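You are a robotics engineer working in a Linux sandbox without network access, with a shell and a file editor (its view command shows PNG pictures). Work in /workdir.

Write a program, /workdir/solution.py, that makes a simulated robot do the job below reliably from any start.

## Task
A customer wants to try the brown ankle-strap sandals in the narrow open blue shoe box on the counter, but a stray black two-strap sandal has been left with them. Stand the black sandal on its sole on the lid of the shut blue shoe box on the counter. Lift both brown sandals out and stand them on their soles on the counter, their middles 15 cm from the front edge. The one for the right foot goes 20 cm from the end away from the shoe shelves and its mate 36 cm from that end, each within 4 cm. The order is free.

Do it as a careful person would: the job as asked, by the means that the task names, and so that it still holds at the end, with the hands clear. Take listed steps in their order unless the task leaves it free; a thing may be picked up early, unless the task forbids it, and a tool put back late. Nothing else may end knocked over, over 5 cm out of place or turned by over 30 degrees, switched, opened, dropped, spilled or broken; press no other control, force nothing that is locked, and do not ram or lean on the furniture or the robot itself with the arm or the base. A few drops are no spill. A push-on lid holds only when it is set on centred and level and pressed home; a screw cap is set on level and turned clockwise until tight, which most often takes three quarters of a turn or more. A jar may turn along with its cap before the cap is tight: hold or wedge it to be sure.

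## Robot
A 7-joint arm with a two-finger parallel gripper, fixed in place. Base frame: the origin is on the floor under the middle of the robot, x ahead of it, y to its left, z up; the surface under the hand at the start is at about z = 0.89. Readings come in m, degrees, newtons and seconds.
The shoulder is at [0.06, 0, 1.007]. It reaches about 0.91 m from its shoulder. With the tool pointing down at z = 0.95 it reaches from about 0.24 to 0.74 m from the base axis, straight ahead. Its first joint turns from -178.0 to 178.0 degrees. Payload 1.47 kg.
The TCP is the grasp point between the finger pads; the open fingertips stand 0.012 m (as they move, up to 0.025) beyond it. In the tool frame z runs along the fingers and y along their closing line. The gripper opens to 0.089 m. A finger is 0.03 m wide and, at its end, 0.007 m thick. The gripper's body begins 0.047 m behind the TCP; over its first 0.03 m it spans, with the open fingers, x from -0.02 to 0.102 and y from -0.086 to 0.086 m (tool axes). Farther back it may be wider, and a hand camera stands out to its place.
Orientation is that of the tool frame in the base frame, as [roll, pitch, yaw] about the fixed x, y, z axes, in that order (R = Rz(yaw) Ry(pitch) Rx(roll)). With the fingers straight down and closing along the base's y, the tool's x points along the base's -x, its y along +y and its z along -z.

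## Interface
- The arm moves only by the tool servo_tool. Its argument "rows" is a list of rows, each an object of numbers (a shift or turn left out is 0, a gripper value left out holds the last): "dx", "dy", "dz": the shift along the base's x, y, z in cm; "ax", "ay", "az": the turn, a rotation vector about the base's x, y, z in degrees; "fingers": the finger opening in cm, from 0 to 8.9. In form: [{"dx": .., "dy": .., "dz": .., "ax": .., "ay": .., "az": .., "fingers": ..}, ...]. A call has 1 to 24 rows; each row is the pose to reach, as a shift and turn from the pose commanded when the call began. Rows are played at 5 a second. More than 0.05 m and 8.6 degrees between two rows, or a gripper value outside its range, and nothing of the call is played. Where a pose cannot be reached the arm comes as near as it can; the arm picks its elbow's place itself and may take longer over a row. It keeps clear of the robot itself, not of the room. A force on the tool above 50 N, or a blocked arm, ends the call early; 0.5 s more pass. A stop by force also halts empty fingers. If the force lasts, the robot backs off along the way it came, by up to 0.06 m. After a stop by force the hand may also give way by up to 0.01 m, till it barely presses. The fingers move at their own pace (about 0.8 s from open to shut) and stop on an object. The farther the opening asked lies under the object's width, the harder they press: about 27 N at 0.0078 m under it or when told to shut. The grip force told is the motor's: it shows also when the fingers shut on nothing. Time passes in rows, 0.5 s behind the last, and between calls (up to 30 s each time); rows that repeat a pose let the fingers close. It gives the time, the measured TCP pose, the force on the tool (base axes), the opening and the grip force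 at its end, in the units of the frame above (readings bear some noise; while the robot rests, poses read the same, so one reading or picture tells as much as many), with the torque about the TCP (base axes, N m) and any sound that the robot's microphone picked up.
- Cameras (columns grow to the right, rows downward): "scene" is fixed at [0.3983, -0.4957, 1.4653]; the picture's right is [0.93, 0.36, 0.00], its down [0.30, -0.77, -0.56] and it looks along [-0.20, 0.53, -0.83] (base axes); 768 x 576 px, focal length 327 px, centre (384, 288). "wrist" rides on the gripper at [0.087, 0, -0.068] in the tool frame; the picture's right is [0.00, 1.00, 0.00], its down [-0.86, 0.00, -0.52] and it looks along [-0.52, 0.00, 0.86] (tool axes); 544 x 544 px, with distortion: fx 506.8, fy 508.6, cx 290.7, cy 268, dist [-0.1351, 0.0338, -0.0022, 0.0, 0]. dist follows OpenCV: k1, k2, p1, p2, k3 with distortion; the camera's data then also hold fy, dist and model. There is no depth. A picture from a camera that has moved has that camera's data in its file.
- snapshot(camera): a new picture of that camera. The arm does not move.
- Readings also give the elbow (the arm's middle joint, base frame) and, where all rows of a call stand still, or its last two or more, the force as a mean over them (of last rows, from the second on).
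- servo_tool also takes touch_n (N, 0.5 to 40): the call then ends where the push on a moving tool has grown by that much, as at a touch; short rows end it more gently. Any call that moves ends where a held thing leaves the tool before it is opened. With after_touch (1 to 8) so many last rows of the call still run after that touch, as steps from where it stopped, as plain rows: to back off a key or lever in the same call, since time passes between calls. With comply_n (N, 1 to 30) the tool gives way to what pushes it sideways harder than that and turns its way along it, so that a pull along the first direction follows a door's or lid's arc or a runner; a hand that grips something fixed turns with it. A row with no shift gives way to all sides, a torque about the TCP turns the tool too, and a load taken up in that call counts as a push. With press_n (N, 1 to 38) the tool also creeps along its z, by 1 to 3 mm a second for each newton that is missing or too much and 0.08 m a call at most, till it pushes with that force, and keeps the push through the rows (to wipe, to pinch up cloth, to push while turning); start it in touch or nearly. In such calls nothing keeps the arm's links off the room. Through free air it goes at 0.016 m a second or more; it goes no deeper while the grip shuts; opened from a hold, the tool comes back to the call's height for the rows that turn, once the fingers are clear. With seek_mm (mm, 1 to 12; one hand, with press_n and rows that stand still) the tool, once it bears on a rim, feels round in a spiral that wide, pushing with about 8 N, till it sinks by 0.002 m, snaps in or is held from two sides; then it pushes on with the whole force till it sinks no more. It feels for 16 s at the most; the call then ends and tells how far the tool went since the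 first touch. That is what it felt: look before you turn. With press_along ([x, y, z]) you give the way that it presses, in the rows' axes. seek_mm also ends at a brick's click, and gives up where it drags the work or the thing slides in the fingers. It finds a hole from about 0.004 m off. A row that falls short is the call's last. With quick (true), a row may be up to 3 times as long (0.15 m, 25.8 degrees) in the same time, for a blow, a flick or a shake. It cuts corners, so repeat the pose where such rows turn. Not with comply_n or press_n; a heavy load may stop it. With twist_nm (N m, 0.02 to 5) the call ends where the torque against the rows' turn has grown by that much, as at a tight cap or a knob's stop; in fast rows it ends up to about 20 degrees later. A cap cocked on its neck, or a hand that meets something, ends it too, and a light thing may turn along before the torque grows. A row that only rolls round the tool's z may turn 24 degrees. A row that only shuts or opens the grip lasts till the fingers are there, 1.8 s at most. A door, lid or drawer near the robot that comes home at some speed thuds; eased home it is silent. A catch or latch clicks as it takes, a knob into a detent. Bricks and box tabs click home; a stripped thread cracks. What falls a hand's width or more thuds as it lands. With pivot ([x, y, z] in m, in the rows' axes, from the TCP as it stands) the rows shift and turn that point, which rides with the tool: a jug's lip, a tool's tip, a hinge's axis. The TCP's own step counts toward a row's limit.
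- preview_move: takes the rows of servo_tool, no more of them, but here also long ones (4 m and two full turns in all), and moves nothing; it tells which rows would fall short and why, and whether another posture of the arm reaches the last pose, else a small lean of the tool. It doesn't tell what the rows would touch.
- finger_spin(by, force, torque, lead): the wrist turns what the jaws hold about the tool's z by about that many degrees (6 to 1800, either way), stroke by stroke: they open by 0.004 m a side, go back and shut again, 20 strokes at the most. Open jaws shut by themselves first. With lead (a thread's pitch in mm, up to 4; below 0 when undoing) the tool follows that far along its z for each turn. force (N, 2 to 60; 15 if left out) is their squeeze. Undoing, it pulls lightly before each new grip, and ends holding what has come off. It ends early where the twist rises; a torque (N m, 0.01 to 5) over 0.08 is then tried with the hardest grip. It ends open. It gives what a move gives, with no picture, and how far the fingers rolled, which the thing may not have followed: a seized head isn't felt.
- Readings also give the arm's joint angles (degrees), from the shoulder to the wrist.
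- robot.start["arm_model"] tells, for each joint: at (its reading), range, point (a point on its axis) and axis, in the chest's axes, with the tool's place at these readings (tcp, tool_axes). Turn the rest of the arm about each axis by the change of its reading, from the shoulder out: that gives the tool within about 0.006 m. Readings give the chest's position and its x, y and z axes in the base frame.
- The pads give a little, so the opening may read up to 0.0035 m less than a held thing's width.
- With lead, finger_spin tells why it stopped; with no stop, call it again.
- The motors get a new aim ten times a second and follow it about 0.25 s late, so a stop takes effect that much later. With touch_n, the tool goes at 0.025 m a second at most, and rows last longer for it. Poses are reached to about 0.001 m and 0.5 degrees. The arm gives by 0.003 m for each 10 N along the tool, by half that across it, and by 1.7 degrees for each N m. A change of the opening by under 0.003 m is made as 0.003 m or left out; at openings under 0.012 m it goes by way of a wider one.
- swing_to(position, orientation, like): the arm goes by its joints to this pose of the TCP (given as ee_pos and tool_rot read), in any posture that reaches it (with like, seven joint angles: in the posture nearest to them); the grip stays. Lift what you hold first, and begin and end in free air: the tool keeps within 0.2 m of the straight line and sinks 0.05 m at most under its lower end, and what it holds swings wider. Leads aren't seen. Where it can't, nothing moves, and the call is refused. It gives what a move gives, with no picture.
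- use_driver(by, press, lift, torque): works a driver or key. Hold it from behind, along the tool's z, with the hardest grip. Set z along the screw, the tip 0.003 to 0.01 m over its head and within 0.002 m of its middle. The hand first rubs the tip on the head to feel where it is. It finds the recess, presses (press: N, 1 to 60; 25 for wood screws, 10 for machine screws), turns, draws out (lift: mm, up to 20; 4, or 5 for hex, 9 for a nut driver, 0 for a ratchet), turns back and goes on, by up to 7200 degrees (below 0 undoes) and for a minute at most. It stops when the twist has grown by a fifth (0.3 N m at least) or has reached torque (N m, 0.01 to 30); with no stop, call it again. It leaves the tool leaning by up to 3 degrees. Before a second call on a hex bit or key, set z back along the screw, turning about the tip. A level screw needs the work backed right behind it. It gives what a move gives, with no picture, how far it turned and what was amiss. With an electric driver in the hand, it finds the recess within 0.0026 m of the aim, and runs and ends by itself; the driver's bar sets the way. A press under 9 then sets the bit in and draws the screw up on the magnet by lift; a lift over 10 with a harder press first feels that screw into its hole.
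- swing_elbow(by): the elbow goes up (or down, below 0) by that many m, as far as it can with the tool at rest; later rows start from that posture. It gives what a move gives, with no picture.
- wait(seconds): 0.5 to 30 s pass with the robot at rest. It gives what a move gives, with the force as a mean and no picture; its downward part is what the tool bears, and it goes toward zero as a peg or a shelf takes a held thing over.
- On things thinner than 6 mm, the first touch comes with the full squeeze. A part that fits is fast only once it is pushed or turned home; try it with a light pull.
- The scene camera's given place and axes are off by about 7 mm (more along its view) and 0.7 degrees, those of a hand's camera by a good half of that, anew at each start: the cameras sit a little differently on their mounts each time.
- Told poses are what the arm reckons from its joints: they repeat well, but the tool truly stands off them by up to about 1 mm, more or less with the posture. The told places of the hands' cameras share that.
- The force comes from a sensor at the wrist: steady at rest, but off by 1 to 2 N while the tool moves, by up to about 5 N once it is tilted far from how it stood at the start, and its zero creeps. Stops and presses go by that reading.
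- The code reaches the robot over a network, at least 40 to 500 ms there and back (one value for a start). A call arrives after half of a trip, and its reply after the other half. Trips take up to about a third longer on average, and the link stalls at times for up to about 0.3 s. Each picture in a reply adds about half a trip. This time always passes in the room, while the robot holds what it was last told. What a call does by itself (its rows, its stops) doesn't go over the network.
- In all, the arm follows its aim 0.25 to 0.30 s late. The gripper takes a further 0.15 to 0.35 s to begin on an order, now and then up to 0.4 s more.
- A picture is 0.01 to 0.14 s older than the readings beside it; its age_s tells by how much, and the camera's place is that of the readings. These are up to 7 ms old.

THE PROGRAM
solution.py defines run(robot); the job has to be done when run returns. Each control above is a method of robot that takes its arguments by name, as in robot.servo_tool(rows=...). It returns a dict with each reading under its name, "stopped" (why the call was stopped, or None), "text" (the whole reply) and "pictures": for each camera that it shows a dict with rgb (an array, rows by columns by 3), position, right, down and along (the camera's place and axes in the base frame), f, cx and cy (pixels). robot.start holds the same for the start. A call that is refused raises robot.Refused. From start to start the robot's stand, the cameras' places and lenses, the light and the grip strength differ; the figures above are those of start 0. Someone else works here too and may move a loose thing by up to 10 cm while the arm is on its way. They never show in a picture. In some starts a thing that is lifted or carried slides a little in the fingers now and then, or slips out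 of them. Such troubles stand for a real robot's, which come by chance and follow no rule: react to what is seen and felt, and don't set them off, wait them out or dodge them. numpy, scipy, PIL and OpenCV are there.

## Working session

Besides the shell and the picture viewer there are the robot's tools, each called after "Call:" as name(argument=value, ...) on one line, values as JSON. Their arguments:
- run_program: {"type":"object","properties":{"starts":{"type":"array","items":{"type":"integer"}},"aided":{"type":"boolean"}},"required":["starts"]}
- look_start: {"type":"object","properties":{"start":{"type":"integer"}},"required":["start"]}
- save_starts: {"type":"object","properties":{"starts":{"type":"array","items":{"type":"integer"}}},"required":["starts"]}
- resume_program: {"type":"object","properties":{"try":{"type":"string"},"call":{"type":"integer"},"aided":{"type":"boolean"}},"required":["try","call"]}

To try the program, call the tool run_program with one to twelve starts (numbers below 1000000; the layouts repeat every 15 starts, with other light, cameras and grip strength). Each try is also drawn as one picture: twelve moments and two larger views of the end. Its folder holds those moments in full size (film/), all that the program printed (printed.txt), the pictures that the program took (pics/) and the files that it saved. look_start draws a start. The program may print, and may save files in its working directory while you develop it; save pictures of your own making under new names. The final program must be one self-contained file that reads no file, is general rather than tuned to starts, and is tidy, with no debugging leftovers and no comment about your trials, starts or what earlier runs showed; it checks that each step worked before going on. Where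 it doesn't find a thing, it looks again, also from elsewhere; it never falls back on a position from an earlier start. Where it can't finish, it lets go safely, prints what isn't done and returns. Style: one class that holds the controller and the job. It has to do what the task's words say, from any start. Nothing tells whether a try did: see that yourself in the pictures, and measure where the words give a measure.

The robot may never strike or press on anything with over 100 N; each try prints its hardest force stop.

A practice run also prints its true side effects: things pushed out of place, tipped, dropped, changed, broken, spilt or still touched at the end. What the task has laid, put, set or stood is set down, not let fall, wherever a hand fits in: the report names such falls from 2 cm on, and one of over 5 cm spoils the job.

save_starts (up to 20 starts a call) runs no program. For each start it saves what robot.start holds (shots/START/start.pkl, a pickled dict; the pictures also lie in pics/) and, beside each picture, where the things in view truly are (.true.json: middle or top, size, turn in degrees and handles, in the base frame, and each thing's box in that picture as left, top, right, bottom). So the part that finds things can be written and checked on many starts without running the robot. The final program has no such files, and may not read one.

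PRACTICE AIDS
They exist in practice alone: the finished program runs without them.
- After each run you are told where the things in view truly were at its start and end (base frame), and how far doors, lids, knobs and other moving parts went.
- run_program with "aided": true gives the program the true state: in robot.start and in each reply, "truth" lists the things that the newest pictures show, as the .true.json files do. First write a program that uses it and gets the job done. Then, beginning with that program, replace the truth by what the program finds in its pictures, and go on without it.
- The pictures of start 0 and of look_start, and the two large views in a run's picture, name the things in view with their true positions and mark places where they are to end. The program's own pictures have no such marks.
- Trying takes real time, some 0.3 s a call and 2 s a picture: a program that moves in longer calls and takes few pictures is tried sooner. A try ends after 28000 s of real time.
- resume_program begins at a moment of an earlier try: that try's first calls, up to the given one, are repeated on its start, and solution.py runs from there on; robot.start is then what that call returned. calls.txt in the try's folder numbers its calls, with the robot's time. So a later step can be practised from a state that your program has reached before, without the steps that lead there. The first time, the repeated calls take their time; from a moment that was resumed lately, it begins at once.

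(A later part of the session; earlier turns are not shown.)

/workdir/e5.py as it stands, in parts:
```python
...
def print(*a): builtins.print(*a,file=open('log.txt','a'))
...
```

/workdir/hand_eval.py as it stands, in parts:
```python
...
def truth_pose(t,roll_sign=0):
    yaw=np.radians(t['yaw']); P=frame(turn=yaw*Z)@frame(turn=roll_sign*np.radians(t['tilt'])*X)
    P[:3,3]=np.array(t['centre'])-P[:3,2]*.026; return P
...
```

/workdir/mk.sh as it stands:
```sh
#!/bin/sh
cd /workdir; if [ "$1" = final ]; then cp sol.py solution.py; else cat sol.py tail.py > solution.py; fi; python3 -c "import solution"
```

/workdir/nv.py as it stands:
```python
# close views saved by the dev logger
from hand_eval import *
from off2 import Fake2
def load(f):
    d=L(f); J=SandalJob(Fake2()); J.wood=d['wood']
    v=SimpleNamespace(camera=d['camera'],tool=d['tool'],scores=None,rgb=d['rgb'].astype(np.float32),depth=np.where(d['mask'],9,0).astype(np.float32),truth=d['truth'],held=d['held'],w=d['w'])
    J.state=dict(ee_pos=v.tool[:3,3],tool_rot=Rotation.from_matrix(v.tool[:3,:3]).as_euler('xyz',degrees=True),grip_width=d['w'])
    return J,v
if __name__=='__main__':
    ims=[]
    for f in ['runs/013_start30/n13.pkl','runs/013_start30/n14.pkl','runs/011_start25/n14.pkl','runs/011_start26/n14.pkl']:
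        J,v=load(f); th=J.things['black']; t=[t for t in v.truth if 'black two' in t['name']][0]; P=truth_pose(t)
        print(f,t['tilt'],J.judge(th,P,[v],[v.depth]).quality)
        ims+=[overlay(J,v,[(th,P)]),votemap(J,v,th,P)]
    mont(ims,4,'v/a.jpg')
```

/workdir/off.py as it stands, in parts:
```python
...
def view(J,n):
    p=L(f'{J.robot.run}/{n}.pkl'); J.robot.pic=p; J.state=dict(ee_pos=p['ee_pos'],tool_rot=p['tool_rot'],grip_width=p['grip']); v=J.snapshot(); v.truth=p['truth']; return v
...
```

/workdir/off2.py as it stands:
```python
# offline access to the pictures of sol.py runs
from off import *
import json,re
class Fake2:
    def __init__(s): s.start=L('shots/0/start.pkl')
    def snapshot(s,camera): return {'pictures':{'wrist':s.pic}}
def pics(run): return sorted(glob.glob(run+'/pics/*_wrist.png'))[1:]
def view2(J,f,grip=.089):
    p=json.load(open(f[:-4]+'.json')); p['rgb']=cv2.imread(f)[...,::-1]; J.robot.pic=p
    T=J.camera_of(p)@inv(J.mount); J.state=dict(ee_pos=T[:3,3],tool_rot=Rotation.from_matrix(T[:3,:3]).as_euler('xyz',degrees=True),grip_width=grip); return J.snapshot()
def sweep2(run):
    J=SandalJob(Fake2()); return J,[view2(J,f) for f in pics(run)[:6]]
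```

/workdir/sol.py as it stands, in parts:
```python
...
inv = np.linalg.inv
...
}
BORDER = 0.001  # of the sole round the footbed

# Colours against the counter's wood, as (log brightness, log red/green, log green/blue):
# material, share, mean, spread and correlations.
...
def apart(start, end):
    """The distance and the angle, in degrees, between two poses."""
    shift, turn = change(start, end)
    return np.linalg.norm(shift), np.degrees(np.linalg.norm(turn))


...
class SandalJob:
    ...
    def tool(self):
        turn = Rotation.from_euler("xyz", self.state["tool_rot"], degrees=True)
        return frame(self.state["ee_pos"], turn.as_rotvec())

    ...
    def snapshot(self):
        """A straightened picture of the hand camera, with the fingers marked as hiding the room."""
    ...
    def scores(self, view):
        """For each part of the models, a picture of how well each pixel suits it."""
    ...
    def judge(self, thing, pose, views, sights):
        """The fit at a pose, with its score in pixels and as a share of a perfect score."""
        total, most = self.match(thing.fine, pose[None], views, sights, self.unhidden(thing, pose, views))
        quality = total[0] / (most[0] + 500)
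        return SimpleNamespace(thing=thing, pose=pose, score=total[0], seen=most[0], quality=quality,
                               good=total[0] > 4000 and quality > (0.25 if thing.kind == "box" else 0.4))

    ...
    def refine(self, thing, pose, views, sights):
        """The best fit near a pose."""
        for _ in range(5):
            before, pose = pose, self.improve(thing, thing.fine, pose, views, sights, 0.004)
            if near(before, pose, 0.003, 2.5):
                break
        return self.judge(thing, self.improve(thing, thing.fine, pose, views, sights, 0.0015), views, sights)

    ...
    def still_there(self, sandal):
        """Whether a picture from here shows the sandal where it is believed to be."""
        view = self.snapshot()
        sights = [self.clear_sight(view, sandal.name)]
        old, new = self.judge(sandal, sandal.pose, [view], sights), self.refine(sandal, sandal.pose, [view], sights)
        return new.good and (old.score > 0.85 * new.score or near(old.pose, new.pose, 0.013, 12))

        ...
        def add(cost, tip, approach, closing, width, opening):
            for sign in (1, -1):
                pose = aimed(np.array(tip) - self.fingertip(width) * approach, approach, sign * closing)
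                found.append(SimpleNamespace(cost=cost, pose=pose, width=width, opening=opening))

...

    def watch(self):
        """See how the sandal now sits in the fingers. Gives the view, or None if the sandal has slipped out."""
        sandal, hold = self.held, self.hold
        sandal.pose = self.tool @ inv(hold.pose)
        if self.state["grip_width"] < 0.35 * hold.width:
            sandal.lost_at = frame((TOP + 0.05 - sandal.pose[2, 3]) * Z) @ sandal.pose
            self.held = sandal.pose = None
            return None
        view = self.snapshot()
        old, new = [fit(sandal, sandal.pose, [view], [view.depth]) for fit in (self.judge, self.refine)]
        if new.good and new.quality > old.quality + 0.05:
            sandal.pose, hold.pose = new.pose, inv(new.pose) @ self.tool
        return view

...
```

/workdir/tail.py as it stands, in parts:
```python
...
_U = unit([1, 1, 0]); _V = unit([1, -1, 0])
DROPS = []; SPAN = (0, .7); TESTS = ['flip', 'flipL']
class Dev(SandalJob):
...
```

```bash
cd /workdir; export OMP_NUM_THREADS=1 OPENBLAS_NUM_THREADS=1; cat > squash.py <<'E'
from nv import *
cv2.setNumThreads(1); np.set_printoptions(precision=2)
kind=sys.argv[1]; SC=(.84,.88,.92,.96,1.)
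R={s:[] for s in SC}
for run in sorted(glob.glob('runs/01[3-9]_*'))[::2]:
    seen=set()
    for f in sorted(glob.glob(run+'/n??.pkl')):
        d=L(f)
        if not d['held'] or d['held'] in seen or (d['held']=='black')!=(kind=='black'): continue
        seen.add(d['held']); J,v=load(f); th=J.things[v.held]; key='black two' if kind=='black' else 'walnut ankle'
        t=min([t for t in v.truth if key in t['name']],key=lambda t:np.linalg.norm(v.tool[:3,3]-t['centre']))
        if kind=='black' and t['tilt']>1: continue
        J.scores(v)
        P=max((truth_pose(t,s) for s in (1,-1)),key=lambda P:J.judge(th,P,[v],[v.depth]).score)
        J.held=th; th.pose=P; cam=v.camera
        for s in SC:
            v.camera=v.tool@np.diag((1,1/s,1,1))@inv(v.tool)@cam
            o=J.judge(th,P,[v],[v.depth]); n=J.refine(th,P,[v],[v.depth]); R[s].append((o.quality,n.quality,*(np.array(apart(P,n.pose))*(1e3,1))))
for s in SC: print(kind,s,len(R[s]),'median',np.median(R[s],0),'max',np.max(R[s],0))
E
(python3 squash.py black & python3 squash.py brown; wait)
```

```text
black 0.84 19 median [0.72 0.75 2.51 1.71] max [ 0.81  0.8  12.49  4.88]
black 0.88 19 median [0.7  0.76 2.4  1.33] max [0.77 0.84 4.23 3.06]
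black 0.92 19 median [0.67 0.75 1.2  1.98] max [0.81 0.83 2.85 3.32]
black 0.96 19 median [0.61 0.74 2.33 3.59] max [0.72 0.81 4.94 7.73]
black 1.0 19 median [0.56 0.71 4.5  4.08] max [0.67 0.8  8.71 9.6 ]
brown 0.84 38 median [0.58 0.73 4.63 5.79] max [ 0.68  0.85  8.63 10.12]
brown 0.88 38 median [0.57 0.75 4.47 4.99] max [ 0.68  0.86  9.23 10.17]
brown 0.92 38 median [0.56 0.75 4.66 4.63] max [ 0.66  0.86  9.9  10.54]
brown 0.96 38 median [0.54 0.74 4.66 4.43] max [ 0.64  0.86 10.38  9.8 ]
brown 1.0 38 median [0.52 0.74 5.11 4.68] max [ 0.63  0.85 11.29  8.28]
```

```bash
cd /workdir; export OMP_NUM_THREADS=1 OPENBLAS_NUM_THREADS=1; python3 - <<'E'
s=open('sol.py').read()
s=s.replace('''BORDER = 0.001  # of the sole round the footbed
''','''BORDER = 0.001  # of the sole round the footbed
SQUASH = 0.13  # share of the gripped width by which a sandal gives in the fingers
''')
s=s.replace('''        view = self.snapshot()
        old, new = [fit(sandal, sandal.pose, [view], [view.depth]) for fit in (self.judge, self.refine)]
''','''        view = self.snapshot()
        views = [self.unsquashed(view)]
        old, new = [fit(sandal, sandal.pose, views, [view.depth]) for fit in (self.judge, self.refine)]
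''')
s=s.replace('''    def watch(self):
''','''    def unsquashed(self, view):
        """The view, stretched along the closing line so that the held sandal has its own shape in it."""
        span = np.ptp(self.held.corners @ self.hold.pose[:3, 1])
        stretch = view.tool @ np.diag((1, span / (span - SQUASH * self.hold.width), 1, 1)) @ inv(view.tool)
        return SimpleNamespace(**{**vars(view), "camera": stretch @ view.camera})

    def watch(self):
''')
open('sol.py','w').write(s)
s=open('tail.py').read()
s=s.replace("TESTS = ['flip', 'flipL']","TESTS = []")
open('tail.py','w').write(s)
E
./mk.sh dev
```

```text
(no output)
```

Call:
run_program(starts=[36,34,41,24], aided=true)

```text
start 36: the program ran to its end; ended at 176 s after 113 calls; force stops 0; side effects: none; picture: runs/021_start36/film.png
truly, at the start (base frame, m): black two-strap sandal middle [0.474, -0.248, 1.016], turned -135.0 degrees; 168 by 300 mm shoe box lid middle [0.643, -0.078, 0.974], turned -135.0 degrees; walnut ankle-strap sandal middle [0.445, -0.277, 0.931], turned 135.0 degrees; stock counter top [0.898, -0.106, 0.89], turned -135.0 degrees; walnut ankle-strap sandal middle [0.504, -0.219, 0.931], turned 135.0 degrees; harbour sandal box middle [0.474, -0.247, 0.94], turned -135.0 degrees; crepe suede brush middle [0.421, -0.499, 0.905], turned -51.0 degrees; foam applicator middle [0.484, -0.435, 0.903]; new hold card middle [0.364, -0.59, 0.89], turned -131.0 degrees
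truly, at the end (base frame, m): black two-strap sandal middle [0.641, -0.075, 1.014], turned 136.0 degrees; 168 by 300 mm shoe box lid middle [0.643, -0.078, 0.974], turned -135.0 degrees; walnut ankle-strap sandal middle [0.274, -0.383, 0.916], turned 134.0 degrees; stock counter top [0.898, -0.106, 0.89], turned -135.0 degrees; walnut ankle-strap sandal middle [0.154, -0.506, 0.916], turned 137.0 degrees; crepe suede brush middle [0.421, -0.499, 0.905], turned -51.0 degrees; new hold card middle [0.364, -0.59, 0.89], turned -131.0 degrees; foam applicator middle [0.484, -0.435, 0.903]; harbour sandal box middle [0.472, -0.247, 0.94], turned -135.0 degrees; dust cloth middle [0.219, -0.707, 0.893], its own corners [[0.211, -0.622, 0.891], [0.206, -0.625, 0.893], [0.209, -0.627, 0.894], [0.215, -0.626, 0.896]], 27% lying open; VOID stamp middle [0.552, -0.552, 0.929], turned -130.0 degrees
truly, parts that move: printer power switch turns from -12 (shut) to 12 (open) degrees: 12 at the start, 12 to 12 on the way, 12 at the end; print key slides from 0 (shut) to 3 (open) mm: -0 at the start, -0 to -0 on the way, -0 at the end; clear key slides from 0 (shut) to 3 (open) mm: -0 at the start, -0 to -0 on the way, -0 at the end; markdown dial turns from -45 (shut) to 45 (open) degrees: -45 at the start, -45 to -45 on the way, -45 at the end; parcel scale tare button slides from 0 (shut) to 2 (open) mm: -0 at the start, -0 to -0 on the way, -0 at the end
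Done: the black sandal on the lid of the shut box
Done: the right brown sandal on the counter
Done: the left brown sandal on the counter

start 34: the program ran to its end; ended at 191 s after 113 calls; force stops 0; side effects: none; picture: runs/021_start34/film.png
truly, at the start (base frame, m): black two-strap sandal middle [0.51, -0.283, 1.016], turned -135.0 degrees; 168 by 300 mm shoe box lid middle [0.679, -0.113, 0.974], turned -135.0 degrees; walnut ankle-strap sandal middle [0.48, -0.313, 0.931], turned 135.0 degrees; stock counter top [0.933, -0.141, 0.89], turned -135.0 degrees; walnut ankle-strap sandal middle [0.539, -0.254, 0.931], turned 135.0 degrees; old sale sticker middle [0.578, -0.06, 0.988], turned -125.0 degrees; harbour sandal box middle [0.509, -0.283, 0.94], turned -135.0 degrees
truly, at the end (base frame, m): black two-strap sandal middle [0.68, -0.108, 1.014], turned 138.0 degrees; 168 by 300 mm shoe box lid middle [0.679, -0.113, 0.974], turned -135.0 degrees; walnut ankle-strap sandal middle [0.304, -0.421, 0.916], turned 135.0 degrees; stock counter top [0.933, -0.141, 0.89], turned -135.0 degrees; walnut ankle-strap sandal middle [0.191, -0.545, 0.916], turned 136.0 degrees; crepe suede brush middle [0.456, -0.534, 0.905], turned -51.0 degrees; new hold card middle [0.4, -0.626, 0.89], turned -131.0 degrees; foam applicator middle [0.52, -0.47, 0.903]; harbour sandal box middle [0.51, -0.284, 0.94], turned -135.0 degrees; dust cloth middle [0.255, -0.742, 0.893], its own corners [[0.246, -0.657, 0.891], [0.242, -0.661, 0.893], [0.244, -0.663, 0.894], [0.25, -0.662, 0.896]], 27% lying open; VOID stamp middle [0.587, -0.587, 0.929], turned -130.0 degrees
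truly, parts that move: printer power switch turns from -12 (shut) to 12 (open) degrees: 12 at the start, 12 to 12 on the way, 12 at the end; print key slides from 0 (shut) to 3 (open) mm: -0 at the start, -0 to -0 on the way, -0 at the end; markdown dial turns from -45 (shut) to 45 (open) degrees: -45 at the start, -45 to -45 on the way, -45 at the end; clear key slides from 0 (shut) to 3 (open) mm: -0 at the start, -0 to -0 on the way, -0 at the end; scanner trigger slides from 0 (shut) to 5 (open) mm: -0 at the start, -0 to -0 on the way, -0 at the end
Done: the black sandal on the lid of the shut box
Done: the right brown sandal on the counter
Done: the left brown sandal on the counter

start 41: the program ran to its end; ended at 188 s after 113 calls; force stops 0; side effects: none; picture: runs/021_start41/film.png
truly, at the start (base frame, m): black two-strap sandal middle [0.58, -0.283, 1.016], turned -135.0 degrees; 168 by 300 mm shoe box lid middle [0.75, -0.113, 0.974], turned -135.0 degrees; walnut ankle-strap sandal middle [0.551, -0.313, 0.931], turned 135.0 degrees; stock counter top [1.004, -0.141, 0.89], turned -135.0 degrees; walnut ankle-strap sandal middle [0.61, -0.254, 0.931], turned 135.0 degrees; old sale sticker middle [0.649, -0.06, 0.988], turned -125.0 degrees
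truly, at the end (base frame, m): black two-strap sandal middle [0.749, -0.11, 1.014], turned 136.0 degrees; 168 by 300 mm shoe box lid middle [0.75, -0.113, 0.974], turned -135.0 degrees; walnut ankle-strap sandal middle [0.379, -0.412, 0.916], turned 135.0 degrees; stock counter top [1.004, -0.141, 0.89], turned -135.0 degrees; walnut ankle-strap sandal middle [0.264, -0.538, 0.916], turned 137.0 degrees; crepe suede brush middle [0.527, -0.534, 0.905], turned -51.0 degrees; new hold card middle [0.47, -0.626, 0.89], turned -131.0 degrees; foam applicator middle [0.59, -0.47, 0.903]; harbour sandal box middle [0.577, -0.284, 0.94], turned -135.0 degrees; dust cloth middle [0.325, -0.742, 0.893], its own corners [[0.317, -0.657, 0.891], [0.313, -0.661, 0.893], [0.315, -0.663, 0.894], [0.321, -0.662, 0.896]], 27% lying open; VOID stamp middle [0.658, -0.587, 0.929], turned -130.0 degrees
truly, parts that move: top care unit drawer slides from 0 (shut) to 465 (open) mm: 0 at the start, 0 to 0 on the way, 0 at the end; printer power switch turns from -12 (shut) to 12 (open) degrees: 12 at the start, 12 to 12 on the way, 12 at the end; print key slides from 0 (shut) to 3 (open) mm: -0 at the start, -0 to -0 on the way, -0 at the end; markdown dial turns from -45 (shut) to 45 (open) degrees: -45 at the start, -45 to -45 on the way, -45 at the end; clear key slides from 0 (shut) to 3 (open) mm: -0 at the start, -0 to -0 on the way, -0 at the end; scanner trigger slides from 0 (shut) to 5 (open) mm: -0 at the start, -0 to -0 on the way, -0 at the end
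Done: the black sandal on the lid of the shut box
Done: the right brown sandal on the counter
Done: the left brown sandal on the counter

start 24: the program ran to its end; ended at 174 s after 113 calls; force stops 0; side effects: none; picture: runs/021_start24/film.png
truly, at the start (base frame, m): black two-strap sandal middle [0.474, -0.247, 1.016], turned -135.0 degrees; 168 by 300 mm shoe box lid middle [0.643, -0.078, 0.974], turned -135.0 degrees; walnut ankle-strap sandal middle [0.445, -0.277, 0.931], turned 135.0 degrees; stock counter top [0.898, -0.106, 0.89], turned -135.0 degrees; walnut ankle-strap sandal middle [0.504, -0.219, 0.931], turned 135.0 degrees; harbour sandal box middle [0.474, -0.247, 0.94], turned -135.0 degrees; old sale sticker middle [0.543, -0.025, 0.988], turned -125.0 degrees; foam applicator middle [0.484, -0.435, 0.903]; crepe suede brush middle [0.421, -0.498, 0.905], turned -51.0 degrees
truly, at the end (base frame, m): black two-strap sandal middle [0.644, -0.079, 1.014], turned 136.0 degrees; 168 by 300 mm shoe box lid middle [0.644, -0.078, 0.974], turned -135.0 degrees; walnut ankle-strap sandal middle [0.275, -0.388, 0.916], turned 133.0 degrees; stock counter top [0.898, -0.106, 0.89], turned -135.0 degrees; walnut ankle-strap sandal middle [0.153, -0.513, 0.916], turned 136.0 degrees; crepe suede brush middle [0.421, -0.498, 0.905], turned -51.0 degrees; new hold card middle [0.364, -0.59, 0.89], turned -131.0 degrees; foam applicator middle [0.484, -0.435, 0.903]; harbour sandal box middle [0.472, -0.25, 0.94], turned -135.0 degrees; dust cloth middle [0.219, -0.707, 0.893], its own corners [[0.211, -0.622, 0.891], [0.207, -0.625, 0.893], [0.209, -0.627, 0.894], [0.215, -0.626, 0.896]], 27% lying open; VOID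 stamp middle [0.552, -0.551, 0.929], turned -130.0 degrees
truly, parts that move: printer power switch turns from -12 (shut) to 12 (open) degrees: 12 at the start, 12 to 12 on the way, 12 at the end; print key slides from 0 (shut) to 3 (open) mm: -0 at the start, -0 to -0 on the way, -0 at the end; clear key slides from 0 (shut) to 3 (open) mm: -0 at the start, -0 to -0 on the way, -0 at the end; markdown dial turns from -45 (shut) to 45 (open) degrees: -45 at the start, -45 to -45 on the way, -45 at the end; scanner trigger slides from 0 (shut) to 5 (open) mm: -0 at the start, -0 to -0 on the way, -0 at the end
Done: the black sandal on the lid of the shut box
Done: the right brown sandal on the counter
Done: the left brown sandal on the counter
```

```bash
cd /workdir; for s in 36 41; do echo == $s; grep -E "watch|there|stop|plan|fingers" runs/021_start$s/log.txt | sed 's/stopped in row.*short/…/' | cut -c1-160; done; for s in 34 24; do grep watch runs/021_start$s/log.txt | head -3 | cut -c1-160; done
```

```text
== 36
  plan 50 cost 0.00 w60 z [  0.   0. -10.] x [-10.   0.   0.] rest [844.3 194.7 126. ] y135 t0  h [145, 144, 142] 0.5s
  there True q 0.71 0.76 ratio 0.90 [4.4 1.7]
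  there True q 0.62 0.72 ratio 0.86 [7.5 9.9]
  fingers 0 0.0619 22.7 [-2.1, 1.1, 3.8]
  watch w61.9 q 0.63 0.77 SLID [2.4 2.5] old  [ 0.2  0.3  2.9 -0.1  1.9] new [606.3 194.4 152.9] y-136 t3 ERR [ 2.5  0.3  4.9 -0.8  2.7]
  plan 1 cost 0.00 w60 z [ -0.4  -0.1 -10. ] x [-10.   -0.1   0.4] rest [844.3 194.7 129.4] y135 t0  h [145, 143, 140] 0.0s
  watch w61.9 q 0.56 0.66 SLID [1.1 0.2] old  [-0.1  1.4  6.1 -0.6 -2.7] new [844.9 194.2 149.3] y135 t0 ERR [ 0.6  0.9  5.3 -0.5 -2.7]
  stop … [15.3  0.5] F [-0.5, -0.2, 0.2] []
  watch w61.9 q 0.59 0.69 SLID [0.7 2.8] old  [ 0.6  1.   5.  -1.1 -0.6] new [845.  195.1 129.4] y135 t3 ERR [ 0.7  1.8  5.4 -0.6  1.6]
  plan 14 cost 0.31 w33 z [ 0.9  9.7 -2.1] x [0.2 2.1 9.8] rest [193.3 150.   35.7] y136 t15  h [201, 202, 123, 101, 81] 0.1s
  there True q 0.78 0.80 ratio 0.94 [1.8 3.1]
  there True q 0.49 0.61 ratio 0.79 [3.3 5.4]
  fingers 0 0.0333 27.0 [-0.5, -0.2, 1.0]
  watch w32.0 q 0.46 0.52 SLID [3.7 5.2] old  [ 3.6 -1.1  2.2  1.4  3.9] new [645.1 194.4 165.8] y133 t84 ERR [ 1.7 -0.   1.8 -0.8 -0.9]
  plan 1 cost 0.31 w33 z [ 0.8  9.6 -2.8] x [-0.2  2.8  9.6] rest [195.5 150.   32.7] y136 t10  h [204, 207, 130, 98, 78] 0.0s
  watch w32.0 q 0.73 0.77  [0.7 2.3] old  [ 2.3  0.5 -0.5 -1.4 -0.9] new [197.  149.7  58.3] y136 t8 ERR [ 2.9  0.2  0.3 -0.9 -3. ]
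  stop … [22.7  0.2] F [-0.4, -0.3, -1.5] []
  watch w32.0 q 0.73 0.79 SLID [2.3 5.5] old  [ 3.3  0.2 -0.9 -0.5  3.9] new [196.2 149.3  32. ] y136 t4 ERR [ 3.6 -0.2 -0.   0.4 -1.5]
  fingers 0.065 0.0643 0.1 [-0.6, -0.1, -0.5]
  plan 14 cost 0.41 w33 z [ 0.9 -9.5 -3.1] x [ 0.3 -3.1  9.5] rest [368.9 150.   38.5] y136 t20  h [201, 182, 110] 0.1s
  there True q 0.75 0.88 ratio 0.87 [5.1 1.9]
  there True q 0.49 0.66 ratio 0.74 [3.3 3.3]
  fingers 0 0.032 28.1 [0.3, 0.9, 0.8]
  watch w32.0 q 0.52 0.64 SLID [4.1 3.6] old  [ 0.9 -1.3  2.8 -2.1  3. ] new [568.2 193.8 167.5] y137 t86 ERR [3.2 0.8 4.5 0.7 0.6]
  plan 1 cost 0.41 w33 z [ 1.2 -9.3 -3.4] x [-0.1 -3.4  9.4] rest [368.9 150.   38.5] y136 t20  h [201, 188, 109] 0.0s
  watch w32.0 q 0.72 0.76  [1.1 1.3] old  [-2.4  1.5  4.6 -0.8  0. ] new [367.8 149.3  82.3] y135 t19 ERR [-2.4  0.4  5.3 -0.9 -1. ]
  stop … [34.7  0.4] F [-0.7, -0.1, -1.6] []
  watch w32.0 q 0.67 0.75 SLID [2.6 2.7] old  [-3.7  1.3  3.7 -0.8  3.1] new [369.1 149.8  40.3] y135 t17 ERR [-2.4  1.   3.3 -1.   0.4]
  fingers 0.065 0.0643 0.0 [-0.3, -0.3, -0.2]
== 41
  plan 34 cost 0.02 w60 z [-1.7  0.  -9.8] x [-9.8  0.   1.7] rest [843.1 194.4 128.6] y135 t0  h [144, 144, 141] 0.6s
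  there True q 0.78 0.78 ratio 0.97 [3.2 0.5]
  there True q 0.67 0.73 ratio 0.91 [3.1 2.4]
  fingers 0 0.0607 18.7 [-1.2, 0.6, 2.9]
  watch w60.7 q 0.60 0.73 SLID [1.  2.8] old  [ 1.2 -1.3  3.2 -0.6 -0.8] new [604.8 193.8 149.6] y-136 t3 ERR [ 3.2 -1.   2.6 -0.9  1.5]
  plan 1 cost 0.02 w60 z [-2.2  0.1 -9.8] x [-9.8 -0.1  2.2] rest [843.1 194.4 129.2] y135 t0  h [147, 145, 142] 0.0s
  watch w60.7 q 0.65 0.69  [1.  0.4] old  [ 0.   0.7  2.  -0.2 -1.6] new [842.4 195.5 150.1] y135 t0 ERR [ 0.3  1.4  2.1 -0.2 -1.6]
  stop … [13.8  0.6] F [-0.8, -0.3, 0.2] []
  watch w60.7 q 0.55 0.64 SLID [0.9 2.4] old  [-0.   0.3  2.1 -1.2 -0.4] new [843.3 197.  128. ] y135 t2 ERR [ 0.5  2.2  2.  -1.1  1. ]
  plan 14 cost 0.31 w33 z [ 0.9  9.7 -2.1] x [0.2 2.1 9.8] rest [193.3 150.   35.7] y136 t15  h [201, 202, 123, 98, 81] 0.1s
  there True q 0.65 0.81 ratio 0.80 [3.6 1.2]
  there True q 0.55 0.65 ratio 0.81 [6.9 1.6]
  fingers 0 0.0325 18.7 [-0.9, -0.2, 1.9]
  watch w32.0 q 0.43 0.64 SLID [7.5 7. ] old  [ 4.4 -1.6  3.4  1.2  4.8] new [639.6 194.  163. ] y132 t82 ERR [-1.  -0.4  2.  -2.1 -1.6]
  plan 1 cost 0.31 w33 z [ 1.2  9.5 -3. ] x [-0.3  3.1  9.5] rest [195.5 150.   32.7] y136 t10  h [202, 208, 129, 94, 78] 0.0s
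  watch w32.0 q 0.75 0.77  [0.9 0.9] old  [ 3.2  0.5  2.4  0.6 -1.8] new [196.1 150.6  58.2] y136 t9 ERR [ 2.8  0.4  2.2  0.6 -2.7]
  stop … [25.8  0.2] F [-0.1, -0.1, -1.6] []
  watch w32.0 q 0.76 0.80  [1.6 2.5] old  [ 1.4  0.1  0.5 -0.3  1.1] new [196.1 149.9  35.1] y137 t8 ERR [ 2.   0.4  2.1  0.7 -0.9]
  fingers 0.065 0.0648 0.1 [-0.6, 0.0, 0.2]
  plan 13 cost 0.31 w33 z [ 0.9 -9.7 -2.1] x [ 0.2 -2.1  9.8] rest [371.  144.   40.9] y136 t25  h [201, 183, 105] 0.1s
  there True q 0.82 0.86 ratio 0.94 [5.3 2.8]
  there True q 0.62 0.67 ratio 0.93 [3.  2.2]
  fingers 0 0.034 21.5 [-0.3, 0.1, 0.9]
  watch w32.0 q 0.50 0.62 SLID [2.6 5.2] old  [ 3.1 -2.   1.8  0.2  6.9] new [562.7 194.1 166.9] y136 t84 ERR [ 3.5 -0.3  2.9  1.6  1.9]
  plan 1 cost 0.31 w33 z [ 1.1 -9.5 -2.9] x [-0.  -2.9  9.6] rest [368.9 144.   38.5] y136 t20  h [202, 187, 104] 0.0s
  watch w31.5 q 0.70 0.75  [2.1 1.5] old  [-0.8  0.2  4.2 -0.4  1.9] new [369.7 144.4  82. ] y136 t19 ERR [0.3 0.5 3.  0.2 0.9]
  stop … [33.5  0.3] F [0.1, 0.4, -1.0] []
  watch w31.5 q 0.70 0.78 SLID [4.4 6.7] old  [-2.1  0.1  2.2 -0.6  9.2] new [369.5 144.6  40.2] y135 t14 ERR [-0.7 -0.1  3.2 -0.9  2.5]
  fingers 0.065 0.0653 0.0 [-0.2, 0.4, 0.5]
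  watch w61.2 q 0.57 0.70 SLID [4.8 1.1] old  [-1.8  0.4  3.7 -0.3  1.6] new [612.1 195.1 147.3] y-135 t2 ERR [ 1.9  1.7  0.3 -0.4  2. ]
  watch w59.7 q 0.52 0.64 SLID [1.4 3.5] old  [-2.4  3.2  1.9 -2.7 -0.8] new [851.8 194.4 148.1] y138 t3 ERR [-1.7  3.2  1.1 -0.4  1.8]
  watch w60.0 q 0.63 0.67  [0.4 2.4] old  [-1.8  4.2 -0.1 -0.5  1.5] new [851.9 194.7 124.2] y138 t1 ERR [-1.6  3.4  0.2 -0.3  0.4]
  watch w60.5 q 0.63 0.72 SLID [1.8 2.1] old  [-1.3  0.1  2.8  0.   0.6] new [611.2 191.9 150.9] y-136 t3 ERR [ 1.1  0.9  2.9 -0.9  1.7]
  watch w60.5 q 0.45 0.60 SLID [1.1 0. ] old  [-0.7  2.1  2.3 -1.1 -2.9] new [847.5 191.  149.3] y135 t0 ERR [-1.6  1.4  2.3 -1.1 -2.9]
  watch w60.5 q 0.49 0.64 SLID [1.5 2.6] old  [-1.2 -0.8  3.4 -1.1 -0.9] new [847.4 191.6 125.9] y136 t2 ERR [-1.7  0.6  1.9 -0.3  1.3]
```

```bash
cd /workdir; awk 'length>120{print FILENAME": "FNR": "length}' sol.py; cp sol.py src/sol_v6.py; ./mk.sh final; cmp sol.py solution.py && echo final
cat > seq.sh <<'E'
#!/bin/sh
for d in runs/$1_*; do printf "%s " ${d#*start}; awk '{c=$NF; sub("servo_tool","S",c); sub("swing_to","w",c); sub("snapshot",".",c); printf "%s", c} END{print ""}' $d/calls.txt | sed 's/w\./o/g'; done
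E
chmod +x seq.sh
```

```text
final
```

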